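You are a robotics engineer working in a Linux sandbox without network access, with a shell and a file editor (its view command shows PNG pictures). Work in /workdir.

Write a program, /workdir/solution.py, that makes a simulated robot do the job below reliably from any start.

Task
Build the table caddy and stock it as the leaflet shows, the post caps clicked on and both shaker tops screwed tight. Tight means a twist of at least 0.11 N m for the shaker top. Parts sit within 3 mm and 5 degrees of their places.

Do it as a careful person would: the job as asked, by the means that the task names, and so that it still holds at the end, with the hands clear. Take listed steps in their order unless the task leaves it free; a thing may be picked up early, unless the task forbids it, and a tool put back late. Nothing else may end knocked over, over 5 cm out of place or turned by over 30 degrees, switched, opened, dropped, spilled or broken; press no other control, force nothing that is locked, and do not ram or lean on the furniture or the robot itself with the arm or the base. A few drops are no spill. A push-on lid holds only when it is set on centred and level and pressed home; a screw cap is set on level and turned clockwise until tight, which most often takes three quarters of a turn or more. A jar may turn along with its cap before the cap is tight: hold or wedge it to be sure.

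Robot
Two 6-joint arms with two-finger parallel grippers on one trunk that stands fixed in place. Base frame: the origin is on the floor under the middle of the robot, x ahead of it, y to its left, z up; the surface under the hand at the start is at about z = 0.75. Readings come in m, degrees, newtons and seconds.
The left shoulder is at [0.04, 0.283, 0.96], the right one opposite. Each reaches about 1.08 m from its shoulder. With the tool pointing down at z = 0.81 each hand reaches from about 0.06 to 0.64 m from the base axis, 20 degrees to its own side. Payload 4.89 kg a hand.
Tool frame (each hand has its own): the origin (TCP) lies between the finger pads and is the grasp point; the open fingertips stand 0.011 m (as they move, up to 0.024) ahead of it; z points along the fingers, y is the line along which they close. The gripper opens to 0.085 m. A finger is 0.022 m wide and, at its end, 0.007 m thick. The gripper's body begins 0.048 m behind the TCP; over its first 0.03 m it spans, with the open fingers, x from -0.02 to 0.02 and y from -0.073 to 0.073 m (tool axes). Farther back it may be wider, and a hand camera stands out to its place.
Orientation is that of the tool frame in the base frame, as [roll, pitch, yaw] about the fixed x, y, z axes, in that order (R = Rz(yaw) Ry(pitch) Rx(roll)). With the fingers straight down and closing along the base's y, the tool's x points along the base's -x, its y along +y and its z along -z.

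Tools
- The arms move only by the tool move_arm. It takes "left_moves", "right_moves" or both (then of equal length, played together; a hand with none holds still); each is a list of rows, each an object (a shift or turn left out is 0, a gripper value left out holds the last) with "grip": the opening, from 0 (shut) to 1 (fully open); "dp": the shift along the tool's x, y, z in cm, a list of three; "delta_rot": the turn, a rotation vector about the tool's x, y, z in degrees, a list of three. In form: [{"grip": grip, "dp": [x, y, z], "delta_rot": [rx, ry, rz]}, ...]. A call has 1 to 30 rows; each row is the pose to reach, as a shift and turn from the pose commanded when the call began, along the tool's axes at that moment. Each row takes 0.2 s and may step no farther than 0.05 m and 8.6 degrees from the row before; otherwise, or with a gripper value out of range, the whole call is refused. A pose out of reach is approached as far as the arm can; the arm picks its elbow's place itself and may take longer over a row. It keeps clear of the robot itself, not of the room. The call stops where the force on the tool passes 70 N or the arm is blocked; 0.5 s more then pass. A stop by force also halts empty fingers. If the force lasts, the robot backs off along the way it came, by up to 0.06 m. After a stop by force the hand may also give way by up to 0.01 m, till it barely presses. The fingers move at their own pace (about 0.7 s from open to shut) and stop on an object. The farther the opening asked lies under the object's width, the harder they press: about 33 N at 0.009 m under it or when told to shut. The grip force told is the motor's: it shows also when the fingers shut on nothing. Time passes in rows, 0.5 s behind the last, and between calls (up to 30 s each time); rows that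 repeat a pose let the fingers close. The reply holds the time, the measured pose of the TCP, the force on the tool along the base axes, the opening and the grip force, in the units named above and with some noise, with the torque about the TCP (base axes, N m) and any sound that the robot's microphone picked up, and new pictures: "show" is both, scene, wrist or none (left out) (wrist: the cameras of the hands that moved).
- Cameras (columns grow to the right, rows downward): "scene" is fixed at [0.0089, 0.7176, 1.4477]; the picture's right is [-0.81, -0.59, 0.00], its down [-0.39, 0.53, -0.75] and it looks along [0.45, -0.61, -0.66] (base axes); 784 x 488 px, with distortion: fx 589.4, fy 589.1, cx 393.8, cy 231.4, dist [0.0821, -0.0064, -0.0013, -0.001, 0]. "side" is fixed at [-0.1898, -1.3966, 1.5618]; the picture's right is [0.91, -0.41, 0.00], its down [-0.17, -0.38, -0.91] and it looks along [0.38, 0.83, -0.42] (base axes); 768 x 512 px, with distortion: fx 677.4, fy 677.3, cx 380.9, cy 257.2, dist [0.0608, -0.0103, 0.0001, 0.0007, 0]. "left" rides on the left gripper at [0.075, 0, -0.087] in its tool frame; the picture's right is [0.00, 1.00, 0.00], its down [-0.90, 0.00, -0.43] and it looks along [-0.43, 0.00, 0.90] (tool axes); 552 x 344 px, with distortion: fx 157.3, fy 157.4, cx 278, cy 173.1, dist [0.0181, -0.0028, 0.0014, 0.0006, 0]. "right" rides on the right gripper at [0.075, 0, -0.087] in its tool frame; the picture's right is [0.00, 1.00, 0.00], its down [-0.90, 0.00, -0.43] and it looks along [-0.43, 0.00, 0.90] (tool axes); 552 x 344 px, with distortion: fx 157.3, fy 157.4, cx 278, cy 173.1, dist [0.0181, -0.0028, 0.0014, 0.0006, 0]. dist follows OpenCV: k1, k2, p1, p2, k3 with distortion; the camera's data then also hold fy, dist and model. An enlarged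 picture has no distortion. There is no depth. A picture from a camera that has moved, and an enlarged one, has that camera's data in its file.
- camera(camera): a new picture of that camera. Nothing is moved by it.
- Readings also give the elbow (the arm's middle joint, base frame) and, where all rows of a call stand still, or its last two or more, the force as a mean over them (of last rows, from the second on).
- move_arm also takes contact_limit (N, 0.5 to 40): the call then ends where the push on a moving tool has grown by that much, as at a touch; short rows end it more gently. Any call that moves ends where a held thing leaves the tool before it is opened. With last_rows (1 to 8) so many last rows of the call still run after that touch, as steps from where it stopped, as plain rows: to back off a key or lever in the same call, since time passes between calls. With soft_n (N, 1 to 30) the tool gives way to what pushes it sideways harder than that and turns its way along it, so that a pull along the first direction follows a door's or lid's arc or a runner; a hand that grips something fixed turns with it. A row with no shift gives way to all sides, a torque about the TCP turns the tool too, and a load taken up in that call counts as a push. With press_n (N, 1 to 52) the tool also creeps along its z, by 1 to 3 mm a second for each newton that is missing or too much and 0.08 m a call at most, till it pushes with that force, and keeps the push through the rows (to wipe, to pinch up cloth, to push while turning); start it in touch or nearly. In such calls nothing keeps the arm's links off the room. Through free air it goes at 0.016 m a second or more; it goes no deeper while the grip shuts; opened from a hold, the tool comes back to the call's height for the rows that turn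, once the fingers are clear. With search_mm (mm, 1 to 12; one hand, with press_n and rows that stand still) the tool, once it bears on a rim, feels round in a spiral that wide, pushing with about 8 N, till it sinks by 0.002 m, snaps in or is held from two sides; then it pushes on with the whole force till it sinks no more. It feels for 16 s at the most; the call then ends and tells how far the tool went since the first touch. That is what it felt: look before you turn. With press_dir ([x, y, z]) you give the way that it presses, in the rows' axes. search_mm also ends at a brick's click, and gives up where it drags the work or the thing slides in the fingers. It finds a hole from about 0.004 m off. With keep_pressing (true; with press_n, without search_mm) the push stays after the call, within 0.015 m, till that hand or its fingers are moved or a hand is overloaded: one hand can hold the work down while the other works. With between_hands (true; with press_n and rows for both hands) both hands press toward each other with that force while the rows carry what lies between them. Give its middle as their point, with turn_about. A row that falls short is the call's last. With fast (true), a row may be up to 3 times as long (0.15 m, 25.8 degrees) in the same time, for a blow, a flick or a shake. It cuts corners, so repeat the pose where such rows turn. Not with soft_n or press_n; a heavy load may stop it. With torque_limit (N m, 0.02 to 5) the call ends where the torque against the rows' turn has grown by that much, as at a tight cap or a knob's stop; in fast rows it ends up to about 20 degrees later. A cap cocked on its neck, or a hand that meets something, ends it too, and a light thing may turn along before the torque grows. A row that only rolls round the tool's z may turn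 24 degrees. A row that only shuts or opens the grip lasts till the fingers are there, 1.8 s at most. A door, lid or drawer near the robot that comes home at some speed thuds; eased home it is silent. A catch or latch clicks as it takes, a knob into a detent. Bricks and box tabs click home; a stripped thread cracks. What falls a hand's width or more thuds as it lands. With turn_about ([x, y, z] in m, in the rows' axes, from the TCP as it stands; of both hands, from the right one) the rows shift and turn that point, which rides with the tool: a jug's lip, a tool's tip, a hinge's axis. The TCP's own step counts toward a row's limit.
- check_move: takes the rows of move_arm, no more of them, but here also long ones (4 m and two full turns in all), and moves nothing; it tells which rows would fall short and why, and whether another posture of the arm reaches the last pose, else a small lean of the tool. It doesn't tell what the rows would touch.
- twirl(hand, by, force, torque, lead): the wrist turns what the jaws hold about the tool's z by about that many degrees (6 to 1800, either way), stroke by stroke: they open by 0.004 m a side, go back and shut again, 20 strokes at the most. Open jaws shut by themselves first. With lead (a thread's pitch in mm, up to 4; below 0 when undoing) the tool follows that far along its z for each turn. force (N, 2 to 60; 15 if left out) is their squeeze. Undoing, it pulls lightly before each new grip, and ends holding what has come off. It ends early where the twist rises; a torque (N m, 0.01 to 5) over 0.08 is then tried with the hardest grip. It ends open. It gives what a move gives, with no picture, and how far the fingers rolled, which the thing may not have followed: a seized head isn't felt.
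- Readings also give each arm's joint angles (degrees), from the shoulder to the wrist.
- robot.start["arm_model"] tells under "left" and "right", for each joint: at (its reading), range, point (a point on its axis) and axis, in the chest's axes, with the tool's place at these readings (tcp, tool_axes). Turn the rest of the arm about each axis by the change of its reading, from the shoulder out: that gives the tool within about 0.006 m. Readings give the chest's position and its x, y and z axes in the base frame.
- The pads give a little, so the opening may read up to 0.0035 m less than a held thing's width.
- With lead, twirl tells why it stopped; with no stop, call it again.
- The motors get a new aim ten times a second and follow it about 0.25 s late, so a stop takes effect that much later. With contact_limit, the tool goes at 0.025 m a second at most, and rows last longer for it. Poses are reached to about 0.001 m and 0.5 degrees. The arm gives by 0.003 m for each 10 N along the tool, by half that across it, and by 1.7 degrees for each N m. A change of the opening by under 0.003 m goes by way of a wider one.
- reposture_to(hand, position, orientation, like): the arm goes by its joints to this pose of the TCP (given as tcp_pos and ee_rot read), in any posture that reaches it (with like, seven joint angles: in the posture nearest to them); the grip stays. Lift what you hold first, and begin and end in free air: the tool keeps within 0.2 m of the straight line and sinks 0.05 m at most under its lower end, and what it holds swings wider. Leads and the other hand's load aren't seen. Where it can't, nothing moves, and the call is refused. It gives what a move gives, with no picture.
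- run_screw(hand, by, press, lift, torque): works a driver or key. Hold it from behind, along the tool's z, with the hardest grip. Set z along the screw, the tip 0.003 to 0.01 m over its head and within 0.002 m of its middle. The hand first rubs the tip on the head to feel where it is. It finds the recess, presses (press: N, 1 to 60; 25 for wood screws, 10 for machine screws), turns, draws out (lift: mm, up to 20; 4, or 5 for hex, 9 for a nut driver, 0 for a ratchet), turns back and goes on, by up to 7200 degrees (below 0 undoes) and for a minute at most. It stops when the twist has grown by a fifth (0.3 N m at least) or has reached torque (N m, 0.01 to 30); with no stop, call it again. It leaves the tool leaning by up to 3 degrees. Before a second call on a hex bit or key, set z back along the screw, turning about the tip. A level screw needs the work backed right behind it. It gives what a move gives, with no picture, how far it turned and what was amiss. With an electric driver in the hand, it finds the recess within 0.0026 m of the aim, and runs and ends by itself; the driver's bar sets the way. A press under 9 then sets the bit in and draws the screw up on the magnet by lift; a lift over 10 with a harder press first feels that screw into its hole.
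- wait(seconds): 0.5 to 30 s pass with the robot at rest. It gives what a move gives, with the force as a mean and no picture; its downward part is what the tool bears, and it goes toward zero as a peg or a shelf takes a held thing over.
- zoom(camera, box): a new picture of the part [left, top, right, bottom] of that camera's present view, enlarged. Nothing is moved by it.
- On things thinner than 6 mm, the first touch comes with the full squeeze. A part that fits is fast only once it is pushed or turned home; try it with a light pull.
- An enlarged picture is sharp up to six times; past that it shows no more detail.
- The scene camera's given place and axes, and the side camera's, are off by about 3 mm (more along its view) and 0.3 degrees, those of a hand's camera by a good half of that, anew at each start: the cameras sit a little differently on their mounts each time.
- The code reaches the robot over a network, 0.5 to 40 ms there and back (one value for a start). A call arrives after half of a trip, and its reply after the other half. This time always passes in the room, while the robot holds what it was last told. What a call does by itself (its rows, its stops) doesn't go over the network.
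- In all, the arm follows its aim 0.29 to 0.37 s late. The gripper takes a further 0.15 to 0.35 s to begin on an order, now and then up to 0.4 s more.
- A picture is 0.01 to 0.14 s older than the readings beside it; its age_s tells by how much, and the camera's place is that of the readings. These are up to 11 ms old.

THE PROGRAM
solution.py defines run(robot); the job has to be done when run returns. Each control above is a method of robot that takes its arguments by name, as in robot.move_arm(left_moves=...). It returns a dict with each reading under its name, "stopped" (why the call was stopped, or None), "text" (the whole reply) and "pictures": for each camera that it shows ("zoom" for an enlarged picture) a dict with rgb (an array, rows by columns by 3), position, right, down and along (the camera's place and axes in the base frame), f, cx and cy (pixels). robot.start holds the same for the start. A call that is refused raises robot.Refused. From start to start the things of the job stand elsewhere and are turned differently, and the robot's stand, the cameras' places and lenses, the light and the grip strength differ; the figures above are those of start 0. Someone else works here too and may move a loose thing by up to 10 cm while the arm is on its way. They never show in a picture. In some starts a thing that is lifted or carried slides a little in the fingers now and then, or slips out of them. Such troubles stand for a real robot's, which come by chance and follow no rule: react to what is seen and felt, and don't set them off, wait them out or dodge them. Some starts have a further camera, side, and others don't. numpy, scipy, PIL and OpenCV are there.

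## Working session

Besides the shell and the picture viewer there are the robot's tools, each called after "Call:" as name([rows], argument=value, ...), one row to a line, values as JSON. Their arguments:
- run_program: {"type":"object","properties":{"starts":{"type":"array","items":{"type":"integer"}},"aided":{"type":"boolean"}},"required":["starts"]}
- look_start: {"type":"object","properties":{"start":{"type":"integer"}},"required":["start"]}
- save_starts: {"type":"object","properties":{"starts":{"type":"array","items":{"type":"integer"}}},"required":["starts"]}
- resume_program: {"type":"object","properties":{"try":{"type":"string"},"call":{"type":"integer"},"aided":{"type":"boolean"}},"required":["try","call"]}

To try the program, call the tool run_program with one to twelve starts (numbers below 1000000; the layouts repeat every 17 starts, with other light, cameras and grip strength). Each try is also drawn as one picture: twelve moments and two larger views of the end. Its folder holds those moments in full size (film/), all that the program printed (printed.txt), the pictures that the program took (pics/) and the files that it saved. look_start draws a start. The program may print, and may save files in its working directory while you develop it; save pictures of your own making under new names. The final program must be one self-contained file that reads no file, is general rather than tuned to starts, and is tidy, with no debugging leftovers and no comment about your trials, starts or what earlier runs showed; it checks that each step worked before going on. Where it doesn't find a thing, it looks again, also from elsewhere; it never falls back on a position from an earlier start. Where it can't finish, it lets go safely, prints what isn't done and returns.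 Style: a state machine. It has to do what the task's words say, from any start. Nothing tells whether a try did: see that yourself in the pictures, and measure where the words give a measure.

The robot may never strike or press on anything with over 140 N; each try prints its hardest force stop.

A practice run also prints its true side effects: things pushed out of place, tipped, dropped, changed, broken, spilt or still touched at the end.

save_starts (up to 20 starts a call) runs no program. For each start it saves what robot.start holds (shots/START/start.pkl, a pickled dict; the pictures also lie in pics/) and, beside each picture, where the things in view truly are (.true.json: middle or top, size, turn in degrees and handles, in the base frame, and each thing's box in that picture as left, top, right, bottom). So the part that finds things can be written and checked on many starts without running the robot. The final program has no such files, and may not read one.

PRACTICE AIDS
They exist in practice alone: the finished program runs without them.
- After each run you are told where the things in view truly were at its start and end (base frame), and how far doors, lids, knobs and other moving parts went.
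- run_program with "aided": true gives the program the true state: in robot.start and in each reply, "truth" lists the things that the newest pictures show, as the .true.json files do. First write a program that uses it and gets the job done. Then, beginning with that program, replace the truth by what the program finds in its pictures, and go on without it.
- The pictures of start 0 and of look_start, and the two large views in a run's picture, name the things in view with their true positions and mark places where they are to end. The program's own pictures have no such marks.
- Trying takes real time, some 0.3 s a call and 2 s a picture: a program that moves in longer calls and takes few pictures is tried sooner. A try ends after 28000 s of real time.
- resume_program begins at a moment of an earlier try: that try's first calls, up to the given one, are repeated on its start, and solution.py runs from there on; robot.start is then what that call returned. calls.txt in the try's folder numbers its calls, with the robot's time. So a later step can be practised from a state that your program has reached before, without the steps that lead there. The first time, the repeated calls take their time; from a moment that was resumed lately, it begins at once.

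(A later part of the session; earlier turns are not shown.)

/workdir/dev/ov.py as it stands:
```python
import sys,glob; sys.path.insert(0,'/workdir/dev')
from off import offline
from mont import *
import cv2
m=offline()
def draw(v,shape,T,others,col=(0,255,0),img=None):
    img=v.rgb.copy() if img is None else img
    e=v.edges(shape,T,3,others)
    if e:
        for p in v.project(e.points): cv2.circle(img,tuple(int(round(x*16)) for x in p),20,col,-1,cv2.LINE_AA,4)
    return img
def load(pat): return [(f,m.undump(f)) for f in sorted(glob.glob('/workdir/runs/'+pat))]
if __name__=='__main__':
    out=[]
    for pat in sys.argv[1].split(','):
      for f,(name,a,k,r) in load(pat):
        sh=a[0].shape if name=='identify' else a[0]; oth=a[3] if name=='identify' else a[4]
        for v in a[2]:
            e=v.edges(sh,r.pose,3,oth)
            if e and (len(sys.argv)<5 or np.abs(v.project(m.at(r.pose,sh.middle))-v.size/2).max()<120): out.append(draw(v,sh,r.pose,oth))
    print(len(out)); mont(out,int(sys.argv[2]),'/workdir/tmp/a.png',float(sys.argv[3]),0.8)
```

```bash
cd /workdir; cat dev/lg.sh; dev/lg.sh 053_start136 495 560 200
```

```text
#!/bin/bash
# lg.sh RUN from to : log lines for call range
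awk -v a=$2 -v b=$3 '{n=0; for(i=1;i<=3;i++) if($i ~ /^[0-9]+$/){n=$i;break} if(n) last=n; if(last>=a && last<=b) print}' /workdir/runs/$1*/log.txt | sed -e 's/  */ /g' -e 's/\[ /[/g' -e 's/stopped in row \([0-9]*\) ([a-z]* hand): /STOP\1 /' -e 's/the force on the tool changed by as much.*/touch/' | cut -c1-${4:-190}
 > 495 still_there BASE sup 0.72 n 424 d=(-0.1 -1.0 0.1) r=(0.1 0.0 -0.1) (479.8 125.1 750.1) yaw -90.4 tilt 0.2 
 > 496 refit_load CAP sup 0.68 n 56 d=(-0.4 -0.2 0.0) r=(-0.0 0.1 -0.0) (533.0 9.8 857.8) yaw -0.1 tilt 0.3 
 497 738.8 r 2 True [535.3 10.4 888.1] err [-0.4 -0.5 -1.2] [0.2 0.2 0.2] F=[0.8 0.4 -0.3] M=[-0.03 -0.01 0. ] w=24.0 
 498 740.7 r 6 contact=4 True [536. 10.9 867.8] err [0.3 -0. 0. ] [0.2 0.2 0.2] F=[0.4 0.7 -0.3] M=[-0.01 -0.02 0. ] w=24.0 
 499 741.5 r 1 True [536.2 10.9 866.5] err [0.5 -0. -0.2] [-0.3 -0.1 0.2] F=[-0.7 0.6 -0.2] M=[-0.04 -0.01 -0.02] w=24.0 
 500 742.4 r 1 True [535.7 11.3 865.7] err [-0. 0.4 0.1] [0.2 0.2 -0.3] F=[-0.3 1.1 -0.4] M=[0.01 0.02 0.06] w=24.0 
 501 743.6 r 3 True [535.8 11.2 864.5] err [0.1 0.3 0. ] [-0.3 -0.1 0.2] F=[0.3 0.3 -0.8] M=[0.03 -0.01 0.01] w=24.0 
!! sound 502 heard: snap
 502 746.4 r 11 contact=25 True [535. 11.1 849.4] err [-0.7 0.2 5.9] [0.3 -0.2 -0. ] F=[0.3 -1.5 14.9] M=[-0.05 0.03 -0.04] w=23.8 heard: snap
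 503 747.5 r 2 True [534. 10.6 849.1] err [-1. -0.5 -0.3] [0.1 -0.1 -0.1] F=[3. -1.8 0.1] M=[-0.01 -0.06 -0.03] w=23.8 
 504 748.7 r 1 w29 True [532.9 10.2 849.1] err [-2.1 -0.9 -0.3] [0.1 -0.1 -0.1] F=[-0.5 0.9 0.4] M=[0. 0.01 0.01] w=29.4 
 505 751.0 r 8 True [533.8 9.2 921.8] err [-0.8 -1.5 0.4] [-0. -0.1 -0.1] F=[0.3 0.1 0. ] M=[0.01 -0.02 -0.02] w=29.4 
== 505 choose 751s real 1176 cpu 101 post cap
== 505 inspect 751s real 1176 cpu 101 
 506 754.3 l 12 True [686.2 274.9 1063.7] err [1.4 -1.2 -0.6] [-0.1 -0.1 -0.1] F=[0.4 -1.2 -0.2] M=[-0.01 -0.01 -0.01] w=10.1 
 509 756.9 l 9 True [414.8 333.4 1065. ] err [0.5 0.1 0.7] [-0.2 -0.1 0.1] F=[0.2 0.2 0.4] M=[-0.02 0.01 -0.02] w=10.1 
 > 511 match_caddy BASE sup 0.54 n 3276 d=(0.4 -0.8 -0.2) r=(-0.0 -0.0 -0.2) (480.0 124.6 749.8) yaw -90.5 tilt 0.0 
 > 511 examine DIVIDER sup 0.83 n 164 d=(-0.5 0.6 0.0) r=(-0.1 -0.0 -0.2) (479.0 66.8 767.9) yaw -0.6 tilt 0.1 
 > 511 examine DIVIDER sup 0.84 n 312 d=(-0.2 0.2 0.8) r=(-0.1 0.0 0.4) (480.3 183.3 768.6) yaw -0.1 tilt 0.1 
== 511 choose 757s real 1184 cpu 103 
== 511 take 757s real 1184 cpu 103 salt pot
 > seize salt pot left cost 4.5 open 55 tool (352.9 69.0 829.6) yaw 110.4 tilt 180.0 grasp (0.0 0.0 79.6) yaw 180.0 tilt 180.0
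 512 762.7 r 14 True [378.6 -547.8 1096.1] err [-1.4 2.2 -3.9] [0.3 0.1 0.2] F=[0. -0.2 -0.6] M=[0.04 -0.01 -0.01] w=29.4 
 513 766.0 l 13 w55 True [352.7 70.5 899. ] err [-0.2 1.4 -0.6] [0.1 -0.2 -0. ] F=[-0.2 0.7 -0.1] M=[-0.01 0.02 -0.02] w=54.6 
 > 514 still_there SALT sup 0.82 n 155 d=(-0.1 -0.1 0.2) r=(-0.0 0.0 0.2) (353.0 69.0 750.2) yaw 110.7 tilt 0.1 
 515 770.3 l 18 contact=4 True [352.8 68.7 829.8] err [-0.1 -0.3 0.2] [0.1 -0.2 0.1] F=[0.2 0.2 0. ] M=[0.01 0. -0.02] w=54.6 
 516 771.7 l 1 w0 True [352.8 68.7 829.8] err [-0.2 -0.3 0.2] [0.1 -0.2 0.1] F=[-0.1 -0.4 0.4] M=[-0.05 0.02 -0.04] w=0.1 
!! 516 Trouble: the fingers did not close on the salt pot.
== 516 recover 772s real 1194 cpu 104 salt pot
 517 773.0 l 1 w6 True [352.8 68.7 829.8] err [-0.2 -0.3 0.2] [0.1 -0.2 0.1] F=[0. 0.1 0.6] M=[0. 0.01 0. ] w=6.1 
 518 774.8 l 6 True [353. 68.2 877.6] err [0. -0.8 0. ] [0.1 -0.2 0.1] F=[0.2 0.1 0.4] M=[0. -0.01 -0.04] w=6.1 
 519 775.9 r 1 w35 True [378.8 -548. 1096.1] err [-0.5 1.6 -1.5] [0. 0.3 0.2] F=[0.5 0.4 -0.3] M=[-0.01 0. 0. ] w=35.8 
 520 777.0 r 2 True [378.8 -548. 1096.1] err [-0.5 1.6 -1.5] [0. 0.3 0.2] F=[-0.1 -0.3 0.1] M=[-0.02 -0.01 -0.04] w=35.8 
== 520 take 777s real 1197 cpu 104 salt pot
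 521 778.7 l 5 True [362.5 45.1 994.8] err [0.9 -1.4 -0.5] [0.1 0.3 -0.2] F=[-0.9 0.1 -0.6] M=[-0.01 -0.01 0.03] w=6.1 
 523 780.5 l 5 True [461. 110.5 973.9] err [-0.2 0.2 -0.7] [0.1 0.1 -0.3] F=[-0.2 0.1 -1. ] M=[0.02 0. -0.01] w=6.1 
 > 524 study SALT sup 0.03 n 313 d=(-0.1 0.2 -0.1) r=(-0.1 -0.1 -0.5) (352.7 68.8 749.9) yaw 109.9 tilt 0.1 col 0.02
 525 785.5 l 19 True [400.5 -57.4 1152.4] err [0.5 -1.1 -0.6] [-0. 0.1 0.1] F=[0.4 0.3 -0.1] M=[0.02 0.01 0.01] w=6.1 
 527 787.0 l 4 True [400.9 23.3 1152.5] err [0.9 -0.4 -0.5] [-0. 0.1 0.1] F=[0.1 0.2 0.9] M=[0. 0. 0.03] w=6.1 
 529 788.6 l 4 True [398.9 103.3 1151.7] err [-1.1 -0.4 -1.3] [-0. 0.1 0.1] F=[0.2 0.3 0.2] M=[0.02 0.02 0.01] w=6.1 
 531 790.1 l 4 True [400.2 184.9 1153.1] err [0.2 1.2 0.1] [-0. 0.1 0.1] F=[0. -0.5 0.2] M=[-0.03 -0.01 -0.01] w=6.1 
 533 791.7 l 4 True [399.5 266. 1153.1] err [-0.5 2.3 0.1] [-0. 0.1 0.1] F=[-0.4 -0.1 -0.3] M=[-0.01 0.01 0.02] w=6.1 
 535 793.2 l 4 True [399.6 344.6 1150.4] err [-0.4 0.9 -2.6] [0. -0. 0.1] F=[-0.2 0.1 -0.1] M=[-0.01 0.01 0.02] w=6.1 
 > detect salt pot 1.01(296 132 t2) 0.29(321 -271 t16) 0.25(797 287 t39) 0.22(687 -236 t141) 0.17(222 263 t64) 0.16(627 -219 t99)
 537 800.0 l 6 True [374.5 234.4 1066.1] err [1.4 1. -0.7] [-0.2 0.1 0.1] F=[0.8 0. -0.1] M=[-0.02 -0.01 0.02] w=6.1 
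 539 802.0 l 6 True [403.2 65.9 1037.7] err [-0.9 -0.5 -2.9] [0. -0.1 -0.3] F=[0.8 -0.2 -1.3] M=[0.04 0. 0.03] w=6.1 
 > 540 study SALT sup 0.75 n 308 d=(-0.0 -1.4 -2.5) r=(-1.5 0.3 -1.1) (296.2 131.8 750.3) yaw 124.0 tilt 0.1 col 0.96
 > seize salt pot left cost 4.4 open 55 tool (296.4 131.8 829.9) yaw -146.0 tilt 179.9 grasp (0.0 0.0 79.6) yaw 180.0 tilt 180.0
 541 805.0 l 7 w55 True [296.7 132.6 901.6] err [0.2 0.8 1.7] [-0.1 -0. -0.1] F=[0.2 -0.5 0.1] M=[0.02 -0.03 -0.01] w=54.4 
 > 542 still_there SALT sup 0.83 n 154 d=(-0.2 -0.1 0.1) r=(-0.1 0.0 0.3) (296.4 131.8 750.4) yaw 124.2 tilt 0.0 
 543 809.3 l 18 contact=4 True [296.2 131.7 831.3] err [-0.2 -0.1 1.4] [0. 0. -0.1] F=[-0.1 0.9 -0.3] M=[-0.02 0. -0.02] w=54.4 
 544 810.1 l 1 True [296.9 130.9 831.1] err [0.5 -0.9 1.2] [0. 0. 0.] F=[-0.7 -0.2 0. ] M=[0. 0.02 -0.02] w=54.4 
 545 811.0 l 1 True [296.3 131.7 830.1] err [-0.1 -0.1 0.2] [0. 0. 0.] F=[-0.6 0.3 -0.6] M=[-0.01 -0.01 0.02] w=54.4 
 546 812.9 l 1 w0 True [296.2 131.8 830.2] err [-0.1 0. 0.2] [-0.1 -0. 0. ] F=[-0.2 0.2 0. ] M=[-0.02 -0.01 0. ] w=41.1 
!! sound 547 heard: thud, thud
 547 815.9 l 7 exc [295.3 133.3 889.9] err [-1. 1.5 -0.1] [-0.1 -0. 0. ] F=[-0.7 -0.5 -0.6] M=[-0.03 0. 0. ] w=0.0 heard: thud, thud | STOP7 the held thing left the tool; the commanded pose is now the
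!! 547 Trouble: the salt pot slipped out of the fingers.
== 547 recover 816s real 1244 cpu 112 salt pot
 548 817.1 l 1 w6 True [295.3 133.3 889.9] err [0. 0. 0.] [0. 0. 0.] F=[0. -0.1 0.4] M=[0. 0. -0.01] w=6.2 
 549 819.0 l 6 True [295. 133.3 938.5] err [-0.3 0. 0.6] [0. -0. -0.] F=[0.1 -0.4 0.4] M=[-0.03 -0.02 0.01] w=6.2 
 550 820.3 r 1 w42 True [378.9 -548.2 1096. ] err [-0.4 1.4 -1.6] [0. 0.3 0.2] F=[0. -0.1 -0.4] M=[-0.01 -0.03 -0.01] w=42.2 
 551 821.4 r 2 True [378.9 -548.2 1096. ] err [-0.4 1.4 -1.6] [0. 0.3 0.2] F=[0.5 -0.9 0. ] M=[-0.02 -0.01 0.03] w=42.2 
== 551 take 821s real 1249 cpu 112 salt pot
 552 823.1 l 5 True [316.4 125.7 1054.9] err [0.1 -1.5 -0.3] [0.2 -0. -0.1] F=[0. 0.3 -0.3] M=[0. -0.04 0. ] w=6.2 
 554 824.9 l 5 True [413. 72.5 1035.2] err [0.4 -1.1 0.6] [-0.1 -0. -0.1] F=[-0.8 -0.1 0.8] M=[-0.03 0.01 -0.01] w=6.2 
 > 555 study SALT sup 0.08 n 307 d=(0.3 1.7 -2.0) r=(-0.4 0.5 -3.3) (294.6 134.9 808.0) yaw 30.7 tilt 0.7 col 0.13
 556 828.2 l 10 True [399.8 10.9 1153.8] err [-0.2 0.6 0.8] [-0.1 0.2 -0. ] F=[0.3 0.2 0. ] M=[0.01 0.04 0. ] w=6.2 
 558 829.8 l 4 True [399.8 91. 1152.3] err [-0.2 0.7 -0.7] [-0.1 0.2 -0. ] F=[0.5 0.1 -0.8] M=[0. -0.01 -0.04] w=6.2 
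 560 831.3 l 4 True [399.9 169.9 1154.1] err [-0.1 -0.4 1.1] [-0.1 0.2 -0. ] F=[0.5 0.9 -0.2] M=[0. 0. -0.01] w=6.2 
```

View /workdir/runs/053_start136/film.png

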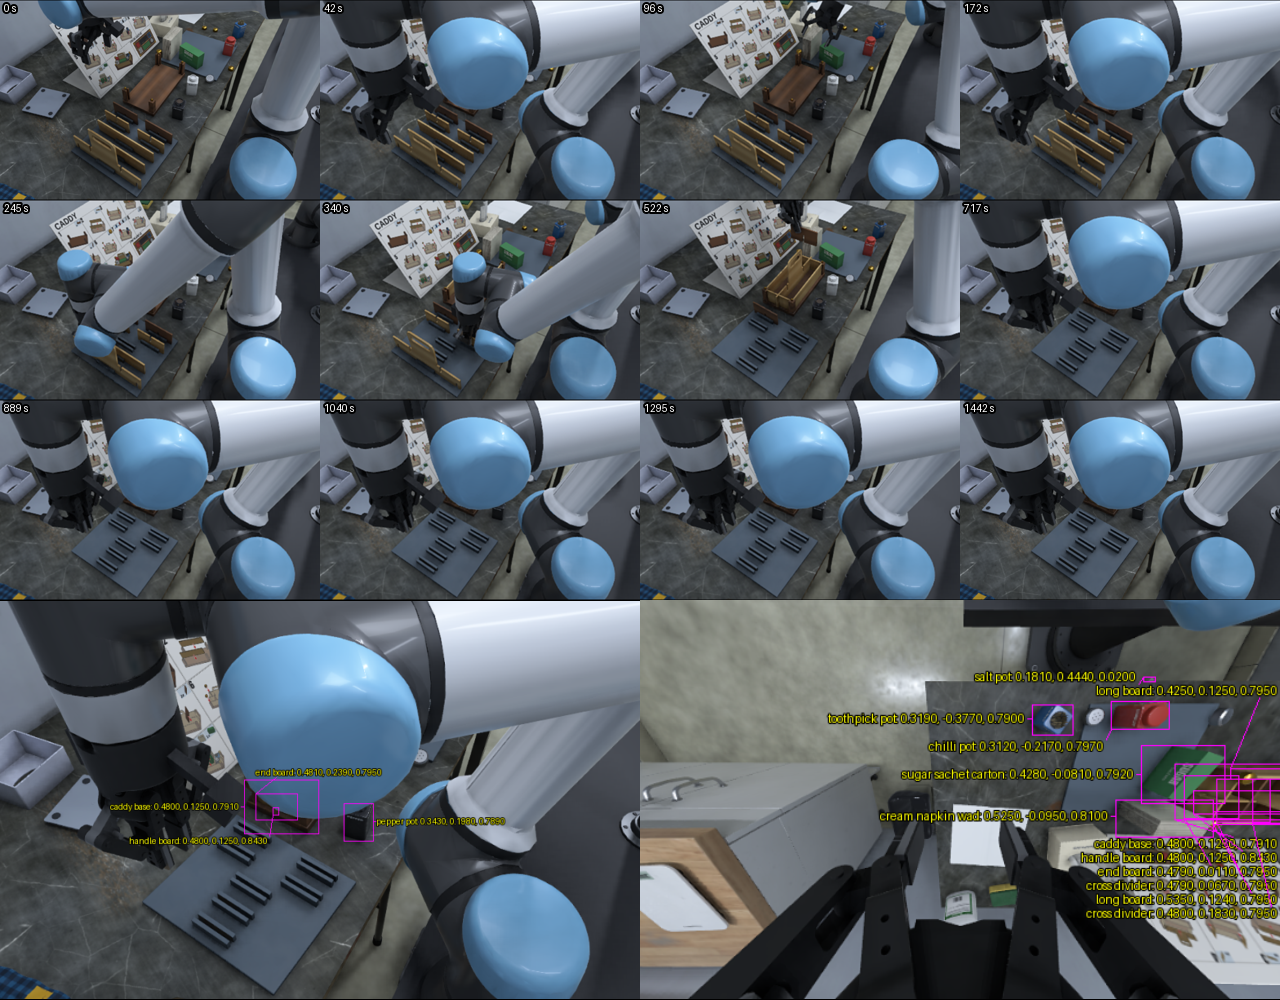

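```bash
cd /workdir; dev/lg.sh 053_start137 466 570 170 | grep -v "^ [0-9]* [0-9.]* [lr] [0-9]* True"; echo; grep -n "slipped\|thud" runs/049_start117/log.txt | cut -c1-220
```

```text
== 466 choose 722s real 1115 cpu 87 post cap
== 466 take 722s real 1115 cpu 87 post cap
 > seize post cap right cost 5.7 open 38 tool (279.1 -364.0 778.5) yaw -172.2 tilt 160.0 grasp (8.7 0.0 28.7) yaw 180.0 tilt 160.0
 467 727.6 r 21 w38 True [303.5 -360.4 845.3] err [0.7 0.4 1. ] [-0.3 -0.1 0.1] F=[0.2 0.9 -0.2] M=[0.03 0.01 0. ] w=38.2 
 > 468 still_there CAP sup 0.94 n 37 d=(0.2 -0.1 -0.0) r=(0.0 0.0 0.0) (270.8 -365.0 749.8) yaw 52.8 tilt 0.0 
 469 732.0 r 18 contact=4 True [279.6 -365. 778.9] err [0.5 -1. 0.4] [-0.3 -0. 0.1] F=[-0.2 -0.8 -0.1] M=[-0.02 0.01 0. ] w=38.2 
 472 735.2 r 1 w0 True [279. -363.7 778.8] err [-0.1 0.2 0.1] [0.1 0. 0.1] F=[0.2 -0.7 0.8] M=[0.03 0. -0.02] w=23.6 
 473 737.7 r 6 exc [278.5 -363.3 826.9] err [-0.6 0.6 0.2] [0.1 0. 0.1] F=[0.5 0.5 -0.5] M=[0. 0.05 0.03] w=0.3 STOP6 the held thing left the tool; the commanded pose is 
!! 473 Trouble: the post cap slipped out of the fingers.
== 473 recover 738s real 1130 cpu 88 post cap
 474 739.0 l 1 w16 True [380. 548.8 1103.1] err [-0.5 -0.6 1.6] [-0.2 -0. -0.1] F=[-0.9 0.3 0.2] M=[0.04 -0.05 0. ] w=16.0 
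 476 741.5 r 1 w6 True [278.5 -363.3 826.9] err [0. 0. 0.] [0. 0. 0.] F=[0.2 -0.4 0.4] M=[0.03 0.02 -0.02] w=5.8 
== 477 take 743s real 1134 cpu 88 post cap
 > 481 study CAP sup 0.80 n 147 d=(0.8 -7.3 -33.0) r=(151.6 -96.6 0.2) (271.7 -371.3 764.9) yaw -57.1 tilt 180.0 col 0.50
 > seize post cap right cost 1.6 open 38 tool (281.3 -370.8 782.7) yaw -177.1 tilt 157.5 grasp (9.6 0.0 -17.8) yaw 180.0 tilt 22.5
 482 753.9 r 6 w38 True [307.5 -370.1 849.8] err [-0.6 -0.6 2.4] [0. -0.1 -0.1] F=[0.6 0. -0.6] M=[-0.02 0.01 0.02] w=38.0 
 > 483 still_there CAP sup 0.99 n 51 d=(0.1 -0.1 -0.0) r=(0.0 -0.0 0.0) (271.9 -371.3 764.9) yaw -57.1 tilt 180.0 
 484 758.2 r 18 contact=4 True [281.4 -371.6 782.7] err [0.1 -0.8 -0. ] [0. -0.1 -0.1] F=[0.2 -0.4 0.6] M=[0.01 0. 0.02] w=38.0 
 485 759.7 r 1 w0 True [281.4 -371.6 782.7] err [0. -0.6 -0. ] [0. -0.1 -0. ] F=[0.2 -0.3 0. ] M=[0.04 0.04 0.01] w=23.9 
== 486 carry 762s real 1157 cpu 93 post cap
 > 487 refit_load CAP sup 0.75 n 41 d=(0.2 0.3 1.2) r=(-0.1 18.0 0.1) (271.3 -371.4 822.2) yaw 2.7 tilt 161.9 
 489 773.4 r 16 contact=3 False [320.3 -201. 787.7] err [-0. -0.6 2.8] [-0.3 -0. 0.2] F=[-0.2 -0.3 0.7] M=[0.02 0. -0.01] w=23.9 STOP16 touch
 490 774.7 r 1 w29 True [320.3 -201. 787.7] err [0. 0. 0.] [0. 0. 0.] F=[-0.4 0.4 0. ] M=[0. 0.01 -0.01] w=28.7 
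== 491 choose 777s real 1176 cpu 97 post cap
== 491 take 777s real 1176 cpu 97 post cap
 > seize post cap right cost 2.7 open 38 tool (465.5 -490.4 780.7) yaw 107.5 tilt 180.0 grasp (0.0 0.0 30.7) yaw 180.0 tilt 180.0
 492 781.0 r 15 w38 True [464.1 -491.2 850.1] err [-1.4 -0.8 -0.6] [0.2 0.2 -0.1] F=[-1.1 0.2 0.6] M=[-0.01 0. 0. ] w=38.0 
 > 493 still_there CAP sup 0.91 n 63 d=(0.0 0.3 0.0) r=(0.0 -0.0 -0.1) (465.2 -490.3 750.0) yaw 77.4 tilt 0.0 
 494 785.3 r 18 contact=4 True [464.7 -490.6 780.1] err [-0.8 -0.2 -0.6] [0.2 0.2 -0.1] F=[0.7 -0.6 -0.1] M=[0.01 0. 0.02] w=38.0 
 495 786.8 r 1 w0 True [464.6 -490.6 780.4] err [-0.6 -0.1 0. ] [0.1 0.1 -0.1] F=[-0.8 0.2 0.7] M=[-0.01 0. -0.05] w=23.6 
== 496 carry 788s real 1185 cpu 98 post cap
== 497 fit 795s real 1194 cpu 98 post cap
 > 498 still_there BASE sup 0.71 n 442 d=(0.2 0.2 -0.1) r=(-0.2 -0.0 0.0) (388.2 -8.4 750.0) yaw -166.7 tilt 0.2 
 > 499 refit_load CAP sup 0.74 n 55 d=(-0.5 -0.3 -0.4) r=(-0.1 0.7 -0.0) (511.2 -36.0 860.5) yaw 58.2 tilt 0.8 
 501 798.0 r 6 contact=4 True [512.1 -35.3 868.6] err [0.6 -0.4 0.3] [0.2 -0.2 -0.1] F=[-0.5 1.1 -0.6] M=[-0.01 0. 0. ] w=23.6 
!! sound 505 heard: snap
 505 804.0 r 11 contact=25 True [511.6 -34.7 854.1] err [0.1 0.2 10.1] [-0.3 -0.1 -0. ] F=[-5.6 -3. 23.5] M=[-0.08 0.17 0.01] w=23.6 heard: snap
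 507 806.9 r 1 w29 True [511.6 -34.6 852.7] err [0. 0.1 -1.4] [0.1 0.1 0. ] F=[0.1 0.6 -0.2] M=[0. 0.02 0.02] w=28.2 
== 508 choose 809s real 1213 cpu 99 post cap
== 508 take 809s real 1213 cpu 99 post cap
 > seize post cap right cost 3.2 open 38 tool (266.3 -134.0 780.3) yaw -157.6 tilt 180.0 grasp (0.0 0.0 30.7) yaw 180.0 tilt 180.0
 509 813.0 r 14 w38 True [265.5 -135.5 851.4] err [-0.7 -1.5 1.1] [0. -0.1 0.1] F=[0.2 0.3 -0.2] M=[0.01 0. 0. ] w=38.5 
 > 510 still_there CAP sup 0.91 n 63 d=(-0.3 0.1 0.0) r=(-0.0 -0.0 0.0) (266.6 -133.9 749.7) yaw -142.6 tilt 0.0 
 511 817.4 r 18 contact=4 True [266.4 -133.9 781. ] err [0.1 0.1 0.7] [0. -0.1 0.1] F=[0.1 -0.2 0.8] M=[0. -0.02 -0.01] w=38.5 
 512 818.9 r 1 w0 True [266.4 -133.9 781.2] err [0.1 0.1 0.7] [0.1 -0. 0. ] F=[-0.2 -0.3 0.5] M=[0.03 -0.01 -0.04] w=23.7 
== 513 carry 821s real 1225 cpu 99 post cap
== 514 fit 824s real 1229 cpu 100 post cap
 > 515 still_there BASE sup 0.74 n 519 d=(-0.1 0.4 0.1) r=(-0.1 0.1 -0.0) (388.5 -8.5 750.3) yaw -166.7 tilt 0.1 
 > 516 refit_load CAP sup 0.74 n 54 d=(0.4 -0.5 1.1) r=(-0.3 0.6 -0.0) (266.4 18.6 860.1) yaw 13.4 tilt 1.1 
 518 827.7 r 6 contact=4 True [264.8 19.2 867.9] err [0.5 0.4 0.1] [-0.1 -0.1 0.1] F=[0.4 0. -1.2] M=[0.01 -0.02 0. ] w=23.7 
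!! sound 522 heard: snap
 522 833.8 r 11 contact=25 False [263.9 18.9 854.6] err [-0.4 0.1 11.1] [0.1 0.2 0.1] F=[0. -0.9 0.6] M=[0.01 -0.01 0.03] w=23.7 heard: snap | STOP11 touch
 524 836.2 r 1 w29 True [263.2 19.4 854.7] err [-0.7 0.5 0.1] [0. -0. -0.] F=[0.6 -0.2 -0.4] M=[-0.01 0.01 -0.02] w=28.3 
== 525 choose 838s real 1249 cpu 100 post cap
== 525 take 838s real 1249 cpu 100 post cap
 > 529 study CAP sup 0.82 n 153 d=(-5.2 -0.2 -0.5) r=(0.3 -0.0 -132.4) (309.3 -184.3 773.0) yaw 75.4 tilt 180.0 col 0.53
 > seize post cap right cost 1.5 open 38 tool (318.1 -199.3 785.0) yaw 120.3 tilt 135.0 grasp (-17.4 0.0 -12.0) yaw 0.0 tilt 45.0
 530 849.6 r 13 w38 True [343.9 -241.6 833.9] err [0.8 0.4 -0.6] [0. 0.2 -0.1] F=[0.2 0.2 0.5] M=[0.01 -0.04 -0.01] w=38.2 
 > 531 still_there CAP sup 0.87 n 76 d=(-0.1 0.0 -0.0) r=(0.0 0.0 0.2) (309.3 -184.4 773.0) yaw 75.2 tilt 180.0 
 532 853.9 r 18 contact=4 True [317.3 -199.1 784.8] err [-0.8 0.2 -0.2] [0. 0.2 -0.1] F=[0.5 0.4 -0.4] M=[0. 0.03 -0.02] w=38.2 
 533 855.2 r 1 w0 True [317.3 -199.1 784.8] err [-0.5 0.1 -0.2] [0. 0.1 -0.1] F=[-0.1 0.1 0.3] M=[0. 0. 0.01] w=24.0 
== 534 carry 858s real 1272 cpu 104 post cap
 > 535 refit_load CAP sup 0.85 n 57 d=(-0.1 -0.3 -0.1) r=(0.1 0.3 -0.1) (308.7 -184.0 845.2) yaw 120.3 tilt 179.5 
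 538 870.9 r 15 contact=3 False [548.7 140.4 778.9] err [-0.7 1. 2.8] [0.1 0.1 -0.2] F=[-0.3 0.7 1. ] M=[0. -0.02 0.01] w=24.0 STOP15 touch
 539 872.1 r 1 w29 True [548.7 140.4 778.9] err [0. 0. 0.] [0. 0. 0.] F=[-0.1 -0.8 0.3] M=[0.01 0.01 -0.02] w=28.6 
== 540 choose 877s real 1304 cpu 106 post cap
== 540 take 877s real 1304 cpu 106 post cap
 > 544 study CAP sup 0.65 n 122 d=(0.8 3.3 -1.3) r=(-0.1 -3.2 -7.2) (540.8 148.0 761.5) yaw 55.0 tilt 86.7 col 0.91
 > seize post cap left cost 1.7 open 38 tool (536.5 150.4 781.8) yaw 120.2 tilt 172.1 grasp (-20.2 0.0 5.4) yaw 151.1 tilt 90.0
 545 893.9 l 14 w38 True [529.1 140.7 854. ] err [-1.9 -1.9 2.9] [-0.2 0.1 -0.2] F=[0.6 0. -0.1] M=[0.01 -0.02 -0.02] w=38.0 
 > 546 still_there CAP sup 0.44 n 61 d=(0.0 -0.3 -0.1) r=(0.1 0.0 -0.0) (541.1 148.1 761.5) yaw 54.9 tilt 86.7 
 547 898.3 l 18 contact=4 True [536.5 149.6 783.7] err [0. -0.8 1.9] [-0.2 0.1 -0.2] F=[-0.9 0.1 0.3] M=[0.01 -0.01 -0.01] w=38.0 
 550 901.6 l 1 w0 True [536.7 150.3 782.1] err [0.1 -0.1 0.1] [0.3 -0.2 -0.1] F=[-0.5 -0.3 -0.7] M=[0.01 0.02 -0.01] w=23.2 
== 551 carry 903s real 1344 cpu 114 post cap
!! 552 Trouble: the left arm found no way.
== 552 recover 910s real 1361 cpu 117 post cap
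 553 910.9 l 1 w0 True [536.5 150.9 823.5] err [-0. 0.2 -0.3] [0.1 -0.1 -0.1] F=[0.1 -0.2 -0.8] M=[-0.01 0.02 0.02] w=23.2 
 555 913.2 r 1 w35 True [382.1 -550.6 1101.5] err [0.5 -0.2 0.7] [-0.1 -0.1 0.3] F=[-0.8 -0.2 -0.5] M=[0. -0.04 -0.02] w=34.8 
== 556 regrasp 914s real 1367 cpu 117 post cap
== 556 carry 914s real 1367 cpu 117 post cap
!! 556 Trouble: the left arm found no way.
== 556 recover 914s real 1367 cpu 117 post cap
 557 915.5 l 1 w0 True [536.5 150.9 823.5] err [-0. 0.2 -0.3] [0.1 -0.1 -0.1] F=[0.5 -0.3 -0.4] M=[0.02 -0.01 0. ] w=23.2 
 559 918.0 r 1 w41 True [382.1 -550.6 1101.5] err [0.5 -0.2 0.7] [-0.1 -0.1 0.3] F=[0.1 0.7 -0.1] M=[0.03 -0.01 -0.02] w=41.0 
== 560 regrasp 919s real 1375 cpu 117 post cap
== 560 carry 919s real 1375 cpu 118 post cap
!! 560 Trouble: the left arm found no way.
== 560 recover 919s real 1375 cpu 118 post cap
 561 920.3 l 1 w0 True [536.5 150.9 823.5] err [-0. 0.2 -0.3] [0.1 -0.1 -0.1] F=[-0.1 -0.1 0.4] M=[0. -0.04 -0.01] w=23.2 
 563 922.5 r 1 w47 True [382.1 -550.6 1101.5] err [0.5 -0.2 0.7] [-0.1 -0.1 0.3] F=[0.6 0.2 -0.3] M=[0.02 -0.04 -0.01] w=46.8 
== 564 regrasp 924s real 1383 cpu 118 post cap
== 564 carry 924s real 1383 cpu 118 post cap
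!! 564 Trouble: the left arm found no way.
== 564 recover 924s real 1383 cpu 118 post cap
 565 924.9 l 1 w0 True [536.5 150.9 823.5] err [-0. 0.2 -0.3] [0.1 -0.1 -0.1] F=[0.1 -0.8 -0.2] M=[0. -0.02 0.01] w=23.2 
 567 927.4 r 1 w53 True [382. -550.6 1101.5] err [0.4 -0.2 0.7] [-0.1 -0.1 0.3] F=[0.1 -0.5 -0.3] M=[0. 0.01 0.01] w=52.9 
== 568 stop 928s real 1393 cpu 118 post cap
 570 933.6 l 7 contact=3 False [540.6 153.8 782.5] err [-0.2 -0.1 2.9] [-0. 0. -0.1] F=[-0.3 0. 0.5] M=[0.02 -0.05 0.01] w=23.2 STOP7 touch

388:!! sound 420 heard: thud, thud
389:    420 614.2 r 18   exc [ 385.6 -147.6  880.3] err [ -30.4 -240.5   46.6] [ 14.  -23.  -53.1] F=[ 0.  -1.  -0.1] M=[ 0.05 -0.04 -0.01] w=0.0 heard: thud, thud | stopped in row 7 (right hand): the held thing left the
390:!! 420 Trouble: the post cap slipped out of the fingers.
392:!! sound 421 heard: thud, thud
393:    421 615.2 l 1 w16  True [ 376.7  548.7 1096.9] err [-2.  -0.9 -1.8] [-0.2  0.2  0.1] F=[0.  0.1 0.3] M=[ 0.   -0.02  0.01] w=15.9 heard: thud, thud
```

View /workdir/runs/053_start137/film.png

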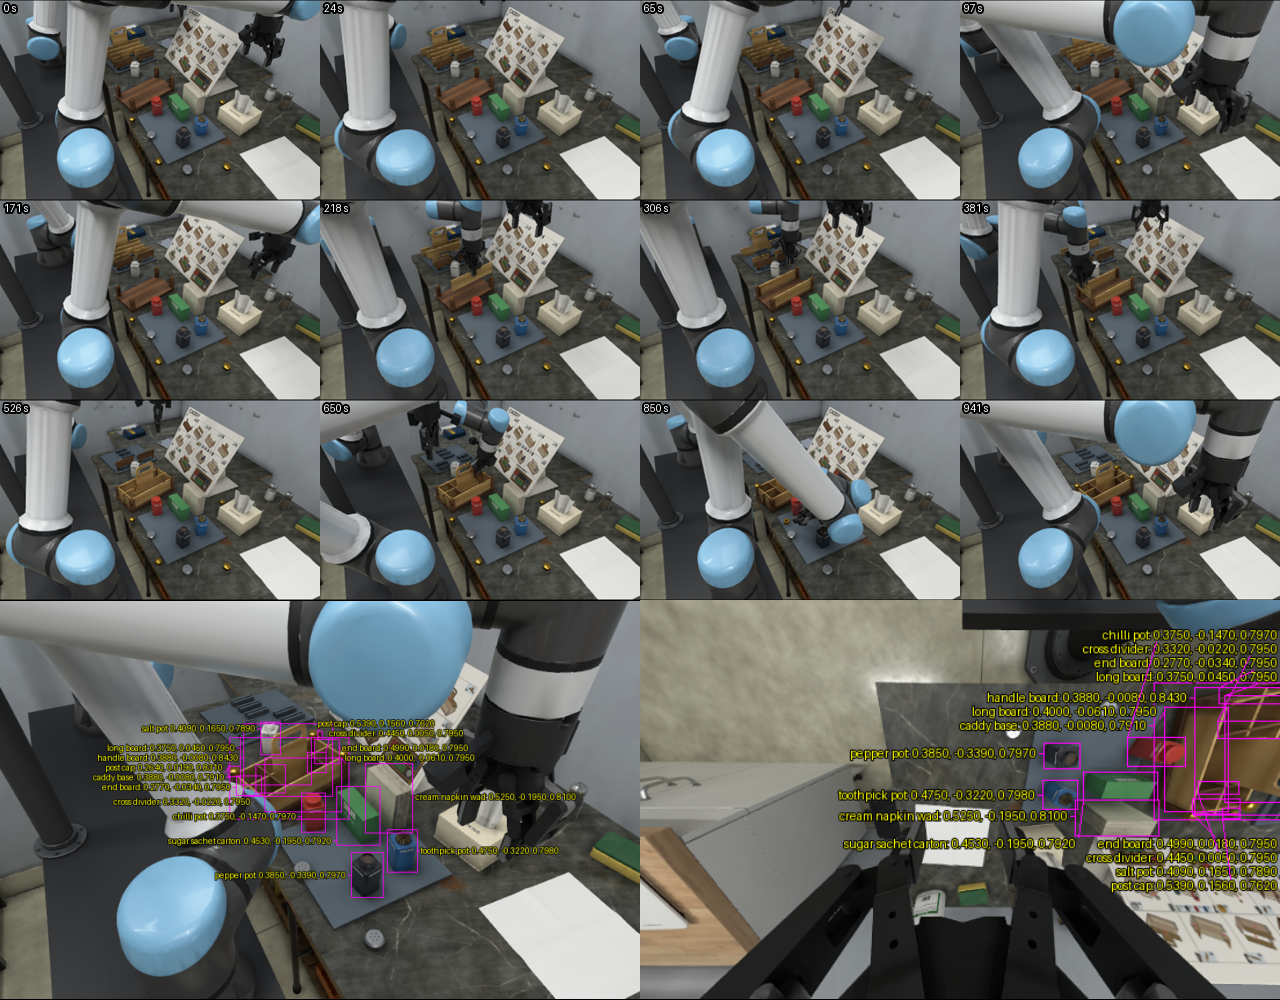

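```bash
cd /workdir; cat dev/src/50_arm.py; cat tmp/t17.py; ls runs/053_start137/ck | tail -12
```

```text
# ---------------------------------------------------------------------- arms

OPEN = 0.085
LIMB = 0.065


def fingertip(width):
    """How far the fingertips stand ahead of the TCP at this opening."""
    return np.sqrt(0.0575 ** 2 - (0.037 - (0.0854 - width) / 2) ** 2) - 0.033


@functools.cache
def finger_shape(opening):
    """The two fingers at an opening in whole millimetres."""
    shape, inner, tip = Shape(), opening / 2, fingertip(opening * MM) / MM
    for side in (-1, 1):
        for half, thick, near, far in [(11, 7.5, 0, 5), (11, 10.5, 5, 7.5), (11, 13.5, 7.5, 37), (14, 18, 37, 40.5), (15.5, 34, 40.5, 58)]:
            shape.block((-half, side * inner, tip - near), (half, side * (inner + thick), tip - far))
        shape.block((-19.5, side * (inner - 3), tip - 44), (19.5, side * (inner + 14), -50))
        shape.block((-11.5, side * inner, tip - 58), (11.5, side * min(inner + 44, 73), -55))
    return shape.finish()


def palm_shape():
    """The gripper's body, with the camera and its bracket."""
    shape = Shape(8)
    for low, high in [((-20, -50, -48), (20, 50, -100)), ((-11.5, -73, -55), (11.5, 73, -95)), ((-57, -17, -85), (-31, 17, -125)),
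                      ((62, -15, -85), (98, 15, -118)), ((30, -10, -100), (80, 10, -150))]:
        shape.block(low, high)
    shape.cylinder(39, -230, -88)
    return shape.finish()


PALM = palm_shape()


def hand(width):
    """The hand at an opening, as (shape, pose in the tool frame) pairs."""
    return [(finger_shape(int(round(width / MM))), np.eye(4)), (PALM, np.eye(4))]


class Arm:
    """One arm: its kinematics, and moves along paths given in the base frame."""

    LIMITS = np.array([(-120, 120), (-38, 100), (18, 156), (-50, 255), (28, 152), (-170, 170)])
    SCATTER = np.diag([1.0 * MM] * 3 + [0.0026] * 3) ** 2

    def __init__(self, link, name):
        self.link, self.name, self.side = link, name, 1 if name == "left" else -1
        model = link.readings["arm_model"][name]
        points, axis = np.array(model["point"]) + link.readings["chest position"], np.array(model["axis"][1])
        self.shoulder = points[0]
        self.upper, self.fore = (norm(np.cross(points[b] - points[a], axis)) for a, b in ((1, 3), (3, 4)))
        self.offset = (points[5] - points[0]) @ axis
        self.knuckle = norm((points[6] - points[5])[:2])
        self.tool = points[5, 2] - link.readings[name + "_tcp_pos"][2]
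        self.aim, self.doubt = self.tcp, 0.1 * self.SCATTER
        self.rest = moved(DOWN, (0.42, 0.3 * self.side, 1.1))
        self.parking = moved(DOWN, (0.38, 0.55 * self.side, 1.1))
        self.camera = Camera()
        self.load = None

    def reading(self, what):
        return np.array(self.link.readings[f"{self.name}_{what}"], float)

    @property
    def tcp(self):
        return pose(Rotation.from_euler("xyz", self.reading("ee_rot"), degrees=True).as_matrix(), self.reading("tcp_pos"))

    @property
    def width(self):
        return float(self.reading("gripper_width"))

    @property
    def force(self):
        return self.reading("contact_force")

    @property
    def moment(self):
        return self.reading("moment")

    @property
    def parked(self):
        return norm((self.aim - self.parking)[:3, 3]) < 0.02

    def posture(self, T):
        """Joint angles (degrees) for tool poses, and the bends of the arm from shoulder to wrist."""
        z = T[..., :3, 2]
        wrist = T[..., :3, 3] - self.tool * z
        out = wrist - self.shoulder
        swivel = np.arctan2(out[..., 1], out[..., 0]) - np.arcsin(np.clip(self.offset / norm(out[..., :2]), -1, 1))
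        ahead = np.stack([np.cos(swivel), np.sin(swivel), 0 * swivel], -1)
        across = np.cross(Z, ahead)
        link = unit(np.cross(z, across))
        r, h = np.sum((out - self.knuckle * link) * ahead, -1), (out - self.knuckle * link)[..., 2]
        bend = np.arccos(np.clip((r * r + h * h - self.upper ** 2 - self.fore ** 2) / (2 * self.upper * self.fore), -1, 1))
        lean = np.arctan2(r, h) - np.arctan2(self.fore * np.sin(bend), self.upper + self.fore * np.cos(bend))
        pitch = lean + bend + np.arctan2(link[..., 2], np.sum(link * ahead, -1))
        splay = math.pi / 2 + self.side * np.arcsin(np.clip(np.sum(z * across, -1), -1, 1))
        back = -T[..., :3, 0]
        roll = self.side * np.arctan2(-np.sum(np.cross(link, back) * z, -1), np.sum(link * back, -1))
        elbow = self.shoulder + self.upper * (np.sin(lean)[..., None] * ahead + np.cos(lean)[..., None] * Z)
        inner = wrist - self.knuckle * link
        aside = self.offset * across
        chain = np.stack([self.shoulder + aside, elbow + aside, elbow, inner - aside, inner, wrist], -2)
        return np.degrees(np.stack([-self.side * swivel, lean, bend, pitch, splay, roll], -1)), chain

    def slack(self, T):
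        """Degrees to the nearest joint limit; below 0 where a pose is out of reach or near the trunk."""
        joints, chain = self.posture(T)
        slack = np.minimum(joints - self.LIMITS[:, 0], self.LIMITS[:, 1] - joints).min(-1)
        wrist = chain[..., 4:, :]
        return np.where(np.all(wrist[..., 0] > np.where(wrist[..., 2] < 1.1, 0.165, 0.11), -1), slack, -1)

    def limbs(self, T):
        """The centres of spheres of radius LIMB that cover the arm from shoulder to wrist."""
        chain, marks = self.posture(T)[1], np.r_[np.linspace(0, 1, 7), 1.5, np.linspace(2, 3, 7), 3.5, 4, 4.5, 5]
        first = np.minimum(marks.astype(int), 4)
        return chain[..., first, :] + (marks - first)[:, None] * (chain[..., first + 1, :] - chain[..., first, :])

    def body(self, width=None):
        """The hand and what it holds, as (shape, pose in the tool frame) pairs."""
        return hand(self.width if width is None else width) + ([(self.load.kind.shape, self.load.held)] if self.load else [])

    def arc(self, A, B):
        """Poses along the straight line from A to B, turning the way that the wrist allows."""
        ends = self.posture(np.stack([A, B]))[0][:, 5]
        tip = swing(A[:3, 2], B[:3, 2])
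        count = 1 + int(max(norm(B[:3, 3] - A[:3, 3]) / 0.015, abs(ends[1] - ends[0]) / 4, norm(tip) / 0.05))
        share = np.arange(1, count + 1)[:, None] / count
        path = pose(rotation(share * tip) @ A[:3, :3], A[:3, 3] + share * (B[:3, 3] - A[:3, 3]))
        roll = ends[0] + share[:, 0] * (ends[1] - ends[0])
        return path @ spin(Z, self.side * (self.posture(path)[0][:, 5] - roll))

    def _rows(self, path, step):
        """The poses of a path, respaced to rows of at most step metres and 8 degrees."""
        path = np.concatenate([[self.aim], path])
        cost = np.maximum(norm(np.diff(path[:, :3, 3], axis=0)) / step, angle_between(path[:-1], path[1:]) / 8)
        marks = np.concatenate([[0], np.cumsum(cost + 1e-9)])
        places = np.interp(np.linspace(0, marks[-1], 1 + math.ceil(marks[-1]))[1:], marks, np.arange(len(path)))
        starts = np.minimum(places.astype(int), len(path) - 2)
        return [blend(path[k], path[k + 1], place - k) for k, place in zip(starts, places)]

    def row(self, T):
        local = inv(self.aim) @ T
        return {"dp": list(local[:3, 3] * 100), "delta_rot": list(np.degrees(turn_between(np.eye(4), local)))}

    def play(self, poses, width=None, **options):
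        """One row for each pose.  Tells whether the move ran to its end."""
        while poses:
            count = max(1, np.argmax(np.append(angle_between(self.aim, np.array(poses[:30])) > 170, True)))
            part, poses, before = poses[:count], poses[count:], self.aim
            rows = [self.row(T) for T in part]
            if width is not None:
                rows[0]["grip"] = float(np.clip(width / OPEN, 0, 1))
            reply = self.link.call("move_arm", **{self.name + "_moves": rows}, **options)
            self.aim = trued(part[-1])
            pressing = "press_n" in options
            short = not pressing and (norm((self.tcp - self.aim)[:3, 3]) > 0.012 or angle_between(self.tcp, self.aim) > 4)
            if reply["stopped"] or pressing or short:
                self.aim, self.doubt = self.tcp, self.SCATTER
            elif norm((self.aim - before)[:3, 3]) > 0.015 and norm(self.force) < 4:
                self._track((self.aim - before)[:3, 3])
            if self.load:
                self.load.pose = self.tcp @ self.load.held
                if self.width < self.load.grasp.width - 4 * MM:
                    raise Trouble(f"the {self.drop().kind.name} slipped out of the fingers")
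            if reply["stopped"] or short:
                return False
        return True

    def _track(self, way):
        """Rows count from the commanded pose, which no reading gives: a Kalman filter follows it by where the tool arrives."""
        carry = np.eye(6)
        carry[:3, 3:] = np.cross(way, np.eye(3))
        doubt = carry @ self.doubt @ carry.T + 0.01 * self.SCATTER
        gain = doubt @ np.linalg.inv(doubt + self.SCATTER)
        error = gain @ np.r_[(self.tcp - self.aim)[:3, 3], turn_between(self.aim, self.tcp)]
        self.aim, self.doubt = moved(turned(self.aim, error[3:], self.aim[:3, 3]), error[:3]), doubt - gain @ doubt

    def follow(self, *legs, width=None, step=0.045, rest=1, **options):
        """Move along the legs (poses, or stacks of poses), with a short pause between them."""
        poses, start = [], self.aim
        for leg in legs:
            poses += poses[-1:] + self._rows(np.reshape(leg, (-1, 4, 4)), step)
            self.aim = poses[-1]
        self.aim = start
        return self.play(poses + poses[-1:] * rest, width, **options)

    def ease(self, goal, limit, step=0.004):
        """Move straight to a pose, stopping at a touch.  Gives the distance by which that fell short."""
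        return 0.0 if self.follow(goal, step=step, rest=0, contact_limit=limit) else norm((self.tcp - goal)[:3, 3])

    def inch(self, T, rows=3):
        """A small step, with a steady reading at its end.  The joints stick, so the next step makes up for part of the miss."""
        self.play([T] * rows)
        self.aim, self.doubt = blend(self.aim, self.tcp, 0.45), self.SCATTER

    def settle(self, T):
        """Make up for what the last move missed a pose by."""
        for _ in range(4):
            if norm((self.tcp - T)[:3, 3]) > 1.1 * MM:
                self.inch(T, 1)

    def sink_to(self, goal):
        """Come down to a pose slowly and exactly.  Tells whether the way was free."""
        if self.ease(moved(goal, 3.3 * MM * Z), 4):
            return False
        for above, rows in ((2.2, 1), (1.1, 1), (0, 3)):
            self.inch(moved(goal, above * MM * Z), rows)
        return True

    def grip(self, width):
        self.play([self.aim], width)
        return self.width

    def drop(self):
        """Note that the hand no longer holds its load."""
        part, self.load = self.load, None
        part.sure = False
        return part


class Link:
    """The calls to the robot, with the newest readings and what was heard."""

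    def __init__(self, robot):
        self.robot, self.readings, self.heard = robot, dict(robot.start), []

    def call(self, name, **arguments):
        reply = getattr(self.robot, name)(**arguments)
        self.readings.update(reply)
        self.heard += [line for line in reply["text"].splitlines() if line.startswith("heard")]
        return reply

import sys,glob; sys.path.insert(0,'dev')
import ov; m=ov.m
globals().update({k:v for k,v in m.__dict__.items() if not k.startswith('__') and k!='print'})
from mont import mont
job,_=restore(glob.glob('runs/049_start118/ck/0726_take*')[0])
wad=job.loose(WAD)[0]; print(desc(wad.pose)); out=[]
for f,(name,a,k,r) in ov.load('049_start118/rec/0728*')+ov.load('049_start118/rec/0737*'):
    for v in a[2]:
        img=v.rgb.copy()
        for p in v.project(apply(wad.pose,WAD.shape.skin)): cv2.circle(img,tuple(int(round(x*16)) for x in p),25,(255,0,0),-1,cv2.LINE_AA,4)
        out.append(img)
for f,(name,a,k,r) in ov.load('049_start118/rec/0[01]*study_WAD*'):
    for v in a[2]: out.append(ov.draw(v,WAD.shape,r.pose,()))
mont(out,3,'tmp/a.png',0.9,0.8)
part=job.part
plan=job.approach(part,job.target()); print(plan.cost,plan.opening,desc(plan.tool))
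for d in np.arange(0,0.04,0.004): print(d, job.world.gap(hand(plan.opening),(plan.tool@shift(z=-d))[None],[part]), [ '%.1f'%(WAD.shape.gap(s,(inv(wad.pose)@plan.tool@shift(z=-d))[None],0.03)[0]*1e3) for s,_ in hand(plan.opening)])
0551_carry_903.3.pkl
0552_recover_910.0.pkl
0556_carry_914.3.pkl
0556_recover_914.3.pkl
0556_regrasp_914.3.pkl
0560_carry_919.1.pkl
0560_recover_919.1.pkl
0560_regrasp_919.1.pkl
0564_carry_923.7.pkl
0564_recover_923.7.pkl
0564_regrasp_923.7.pkl
0568_stop_928.5.pkl
```

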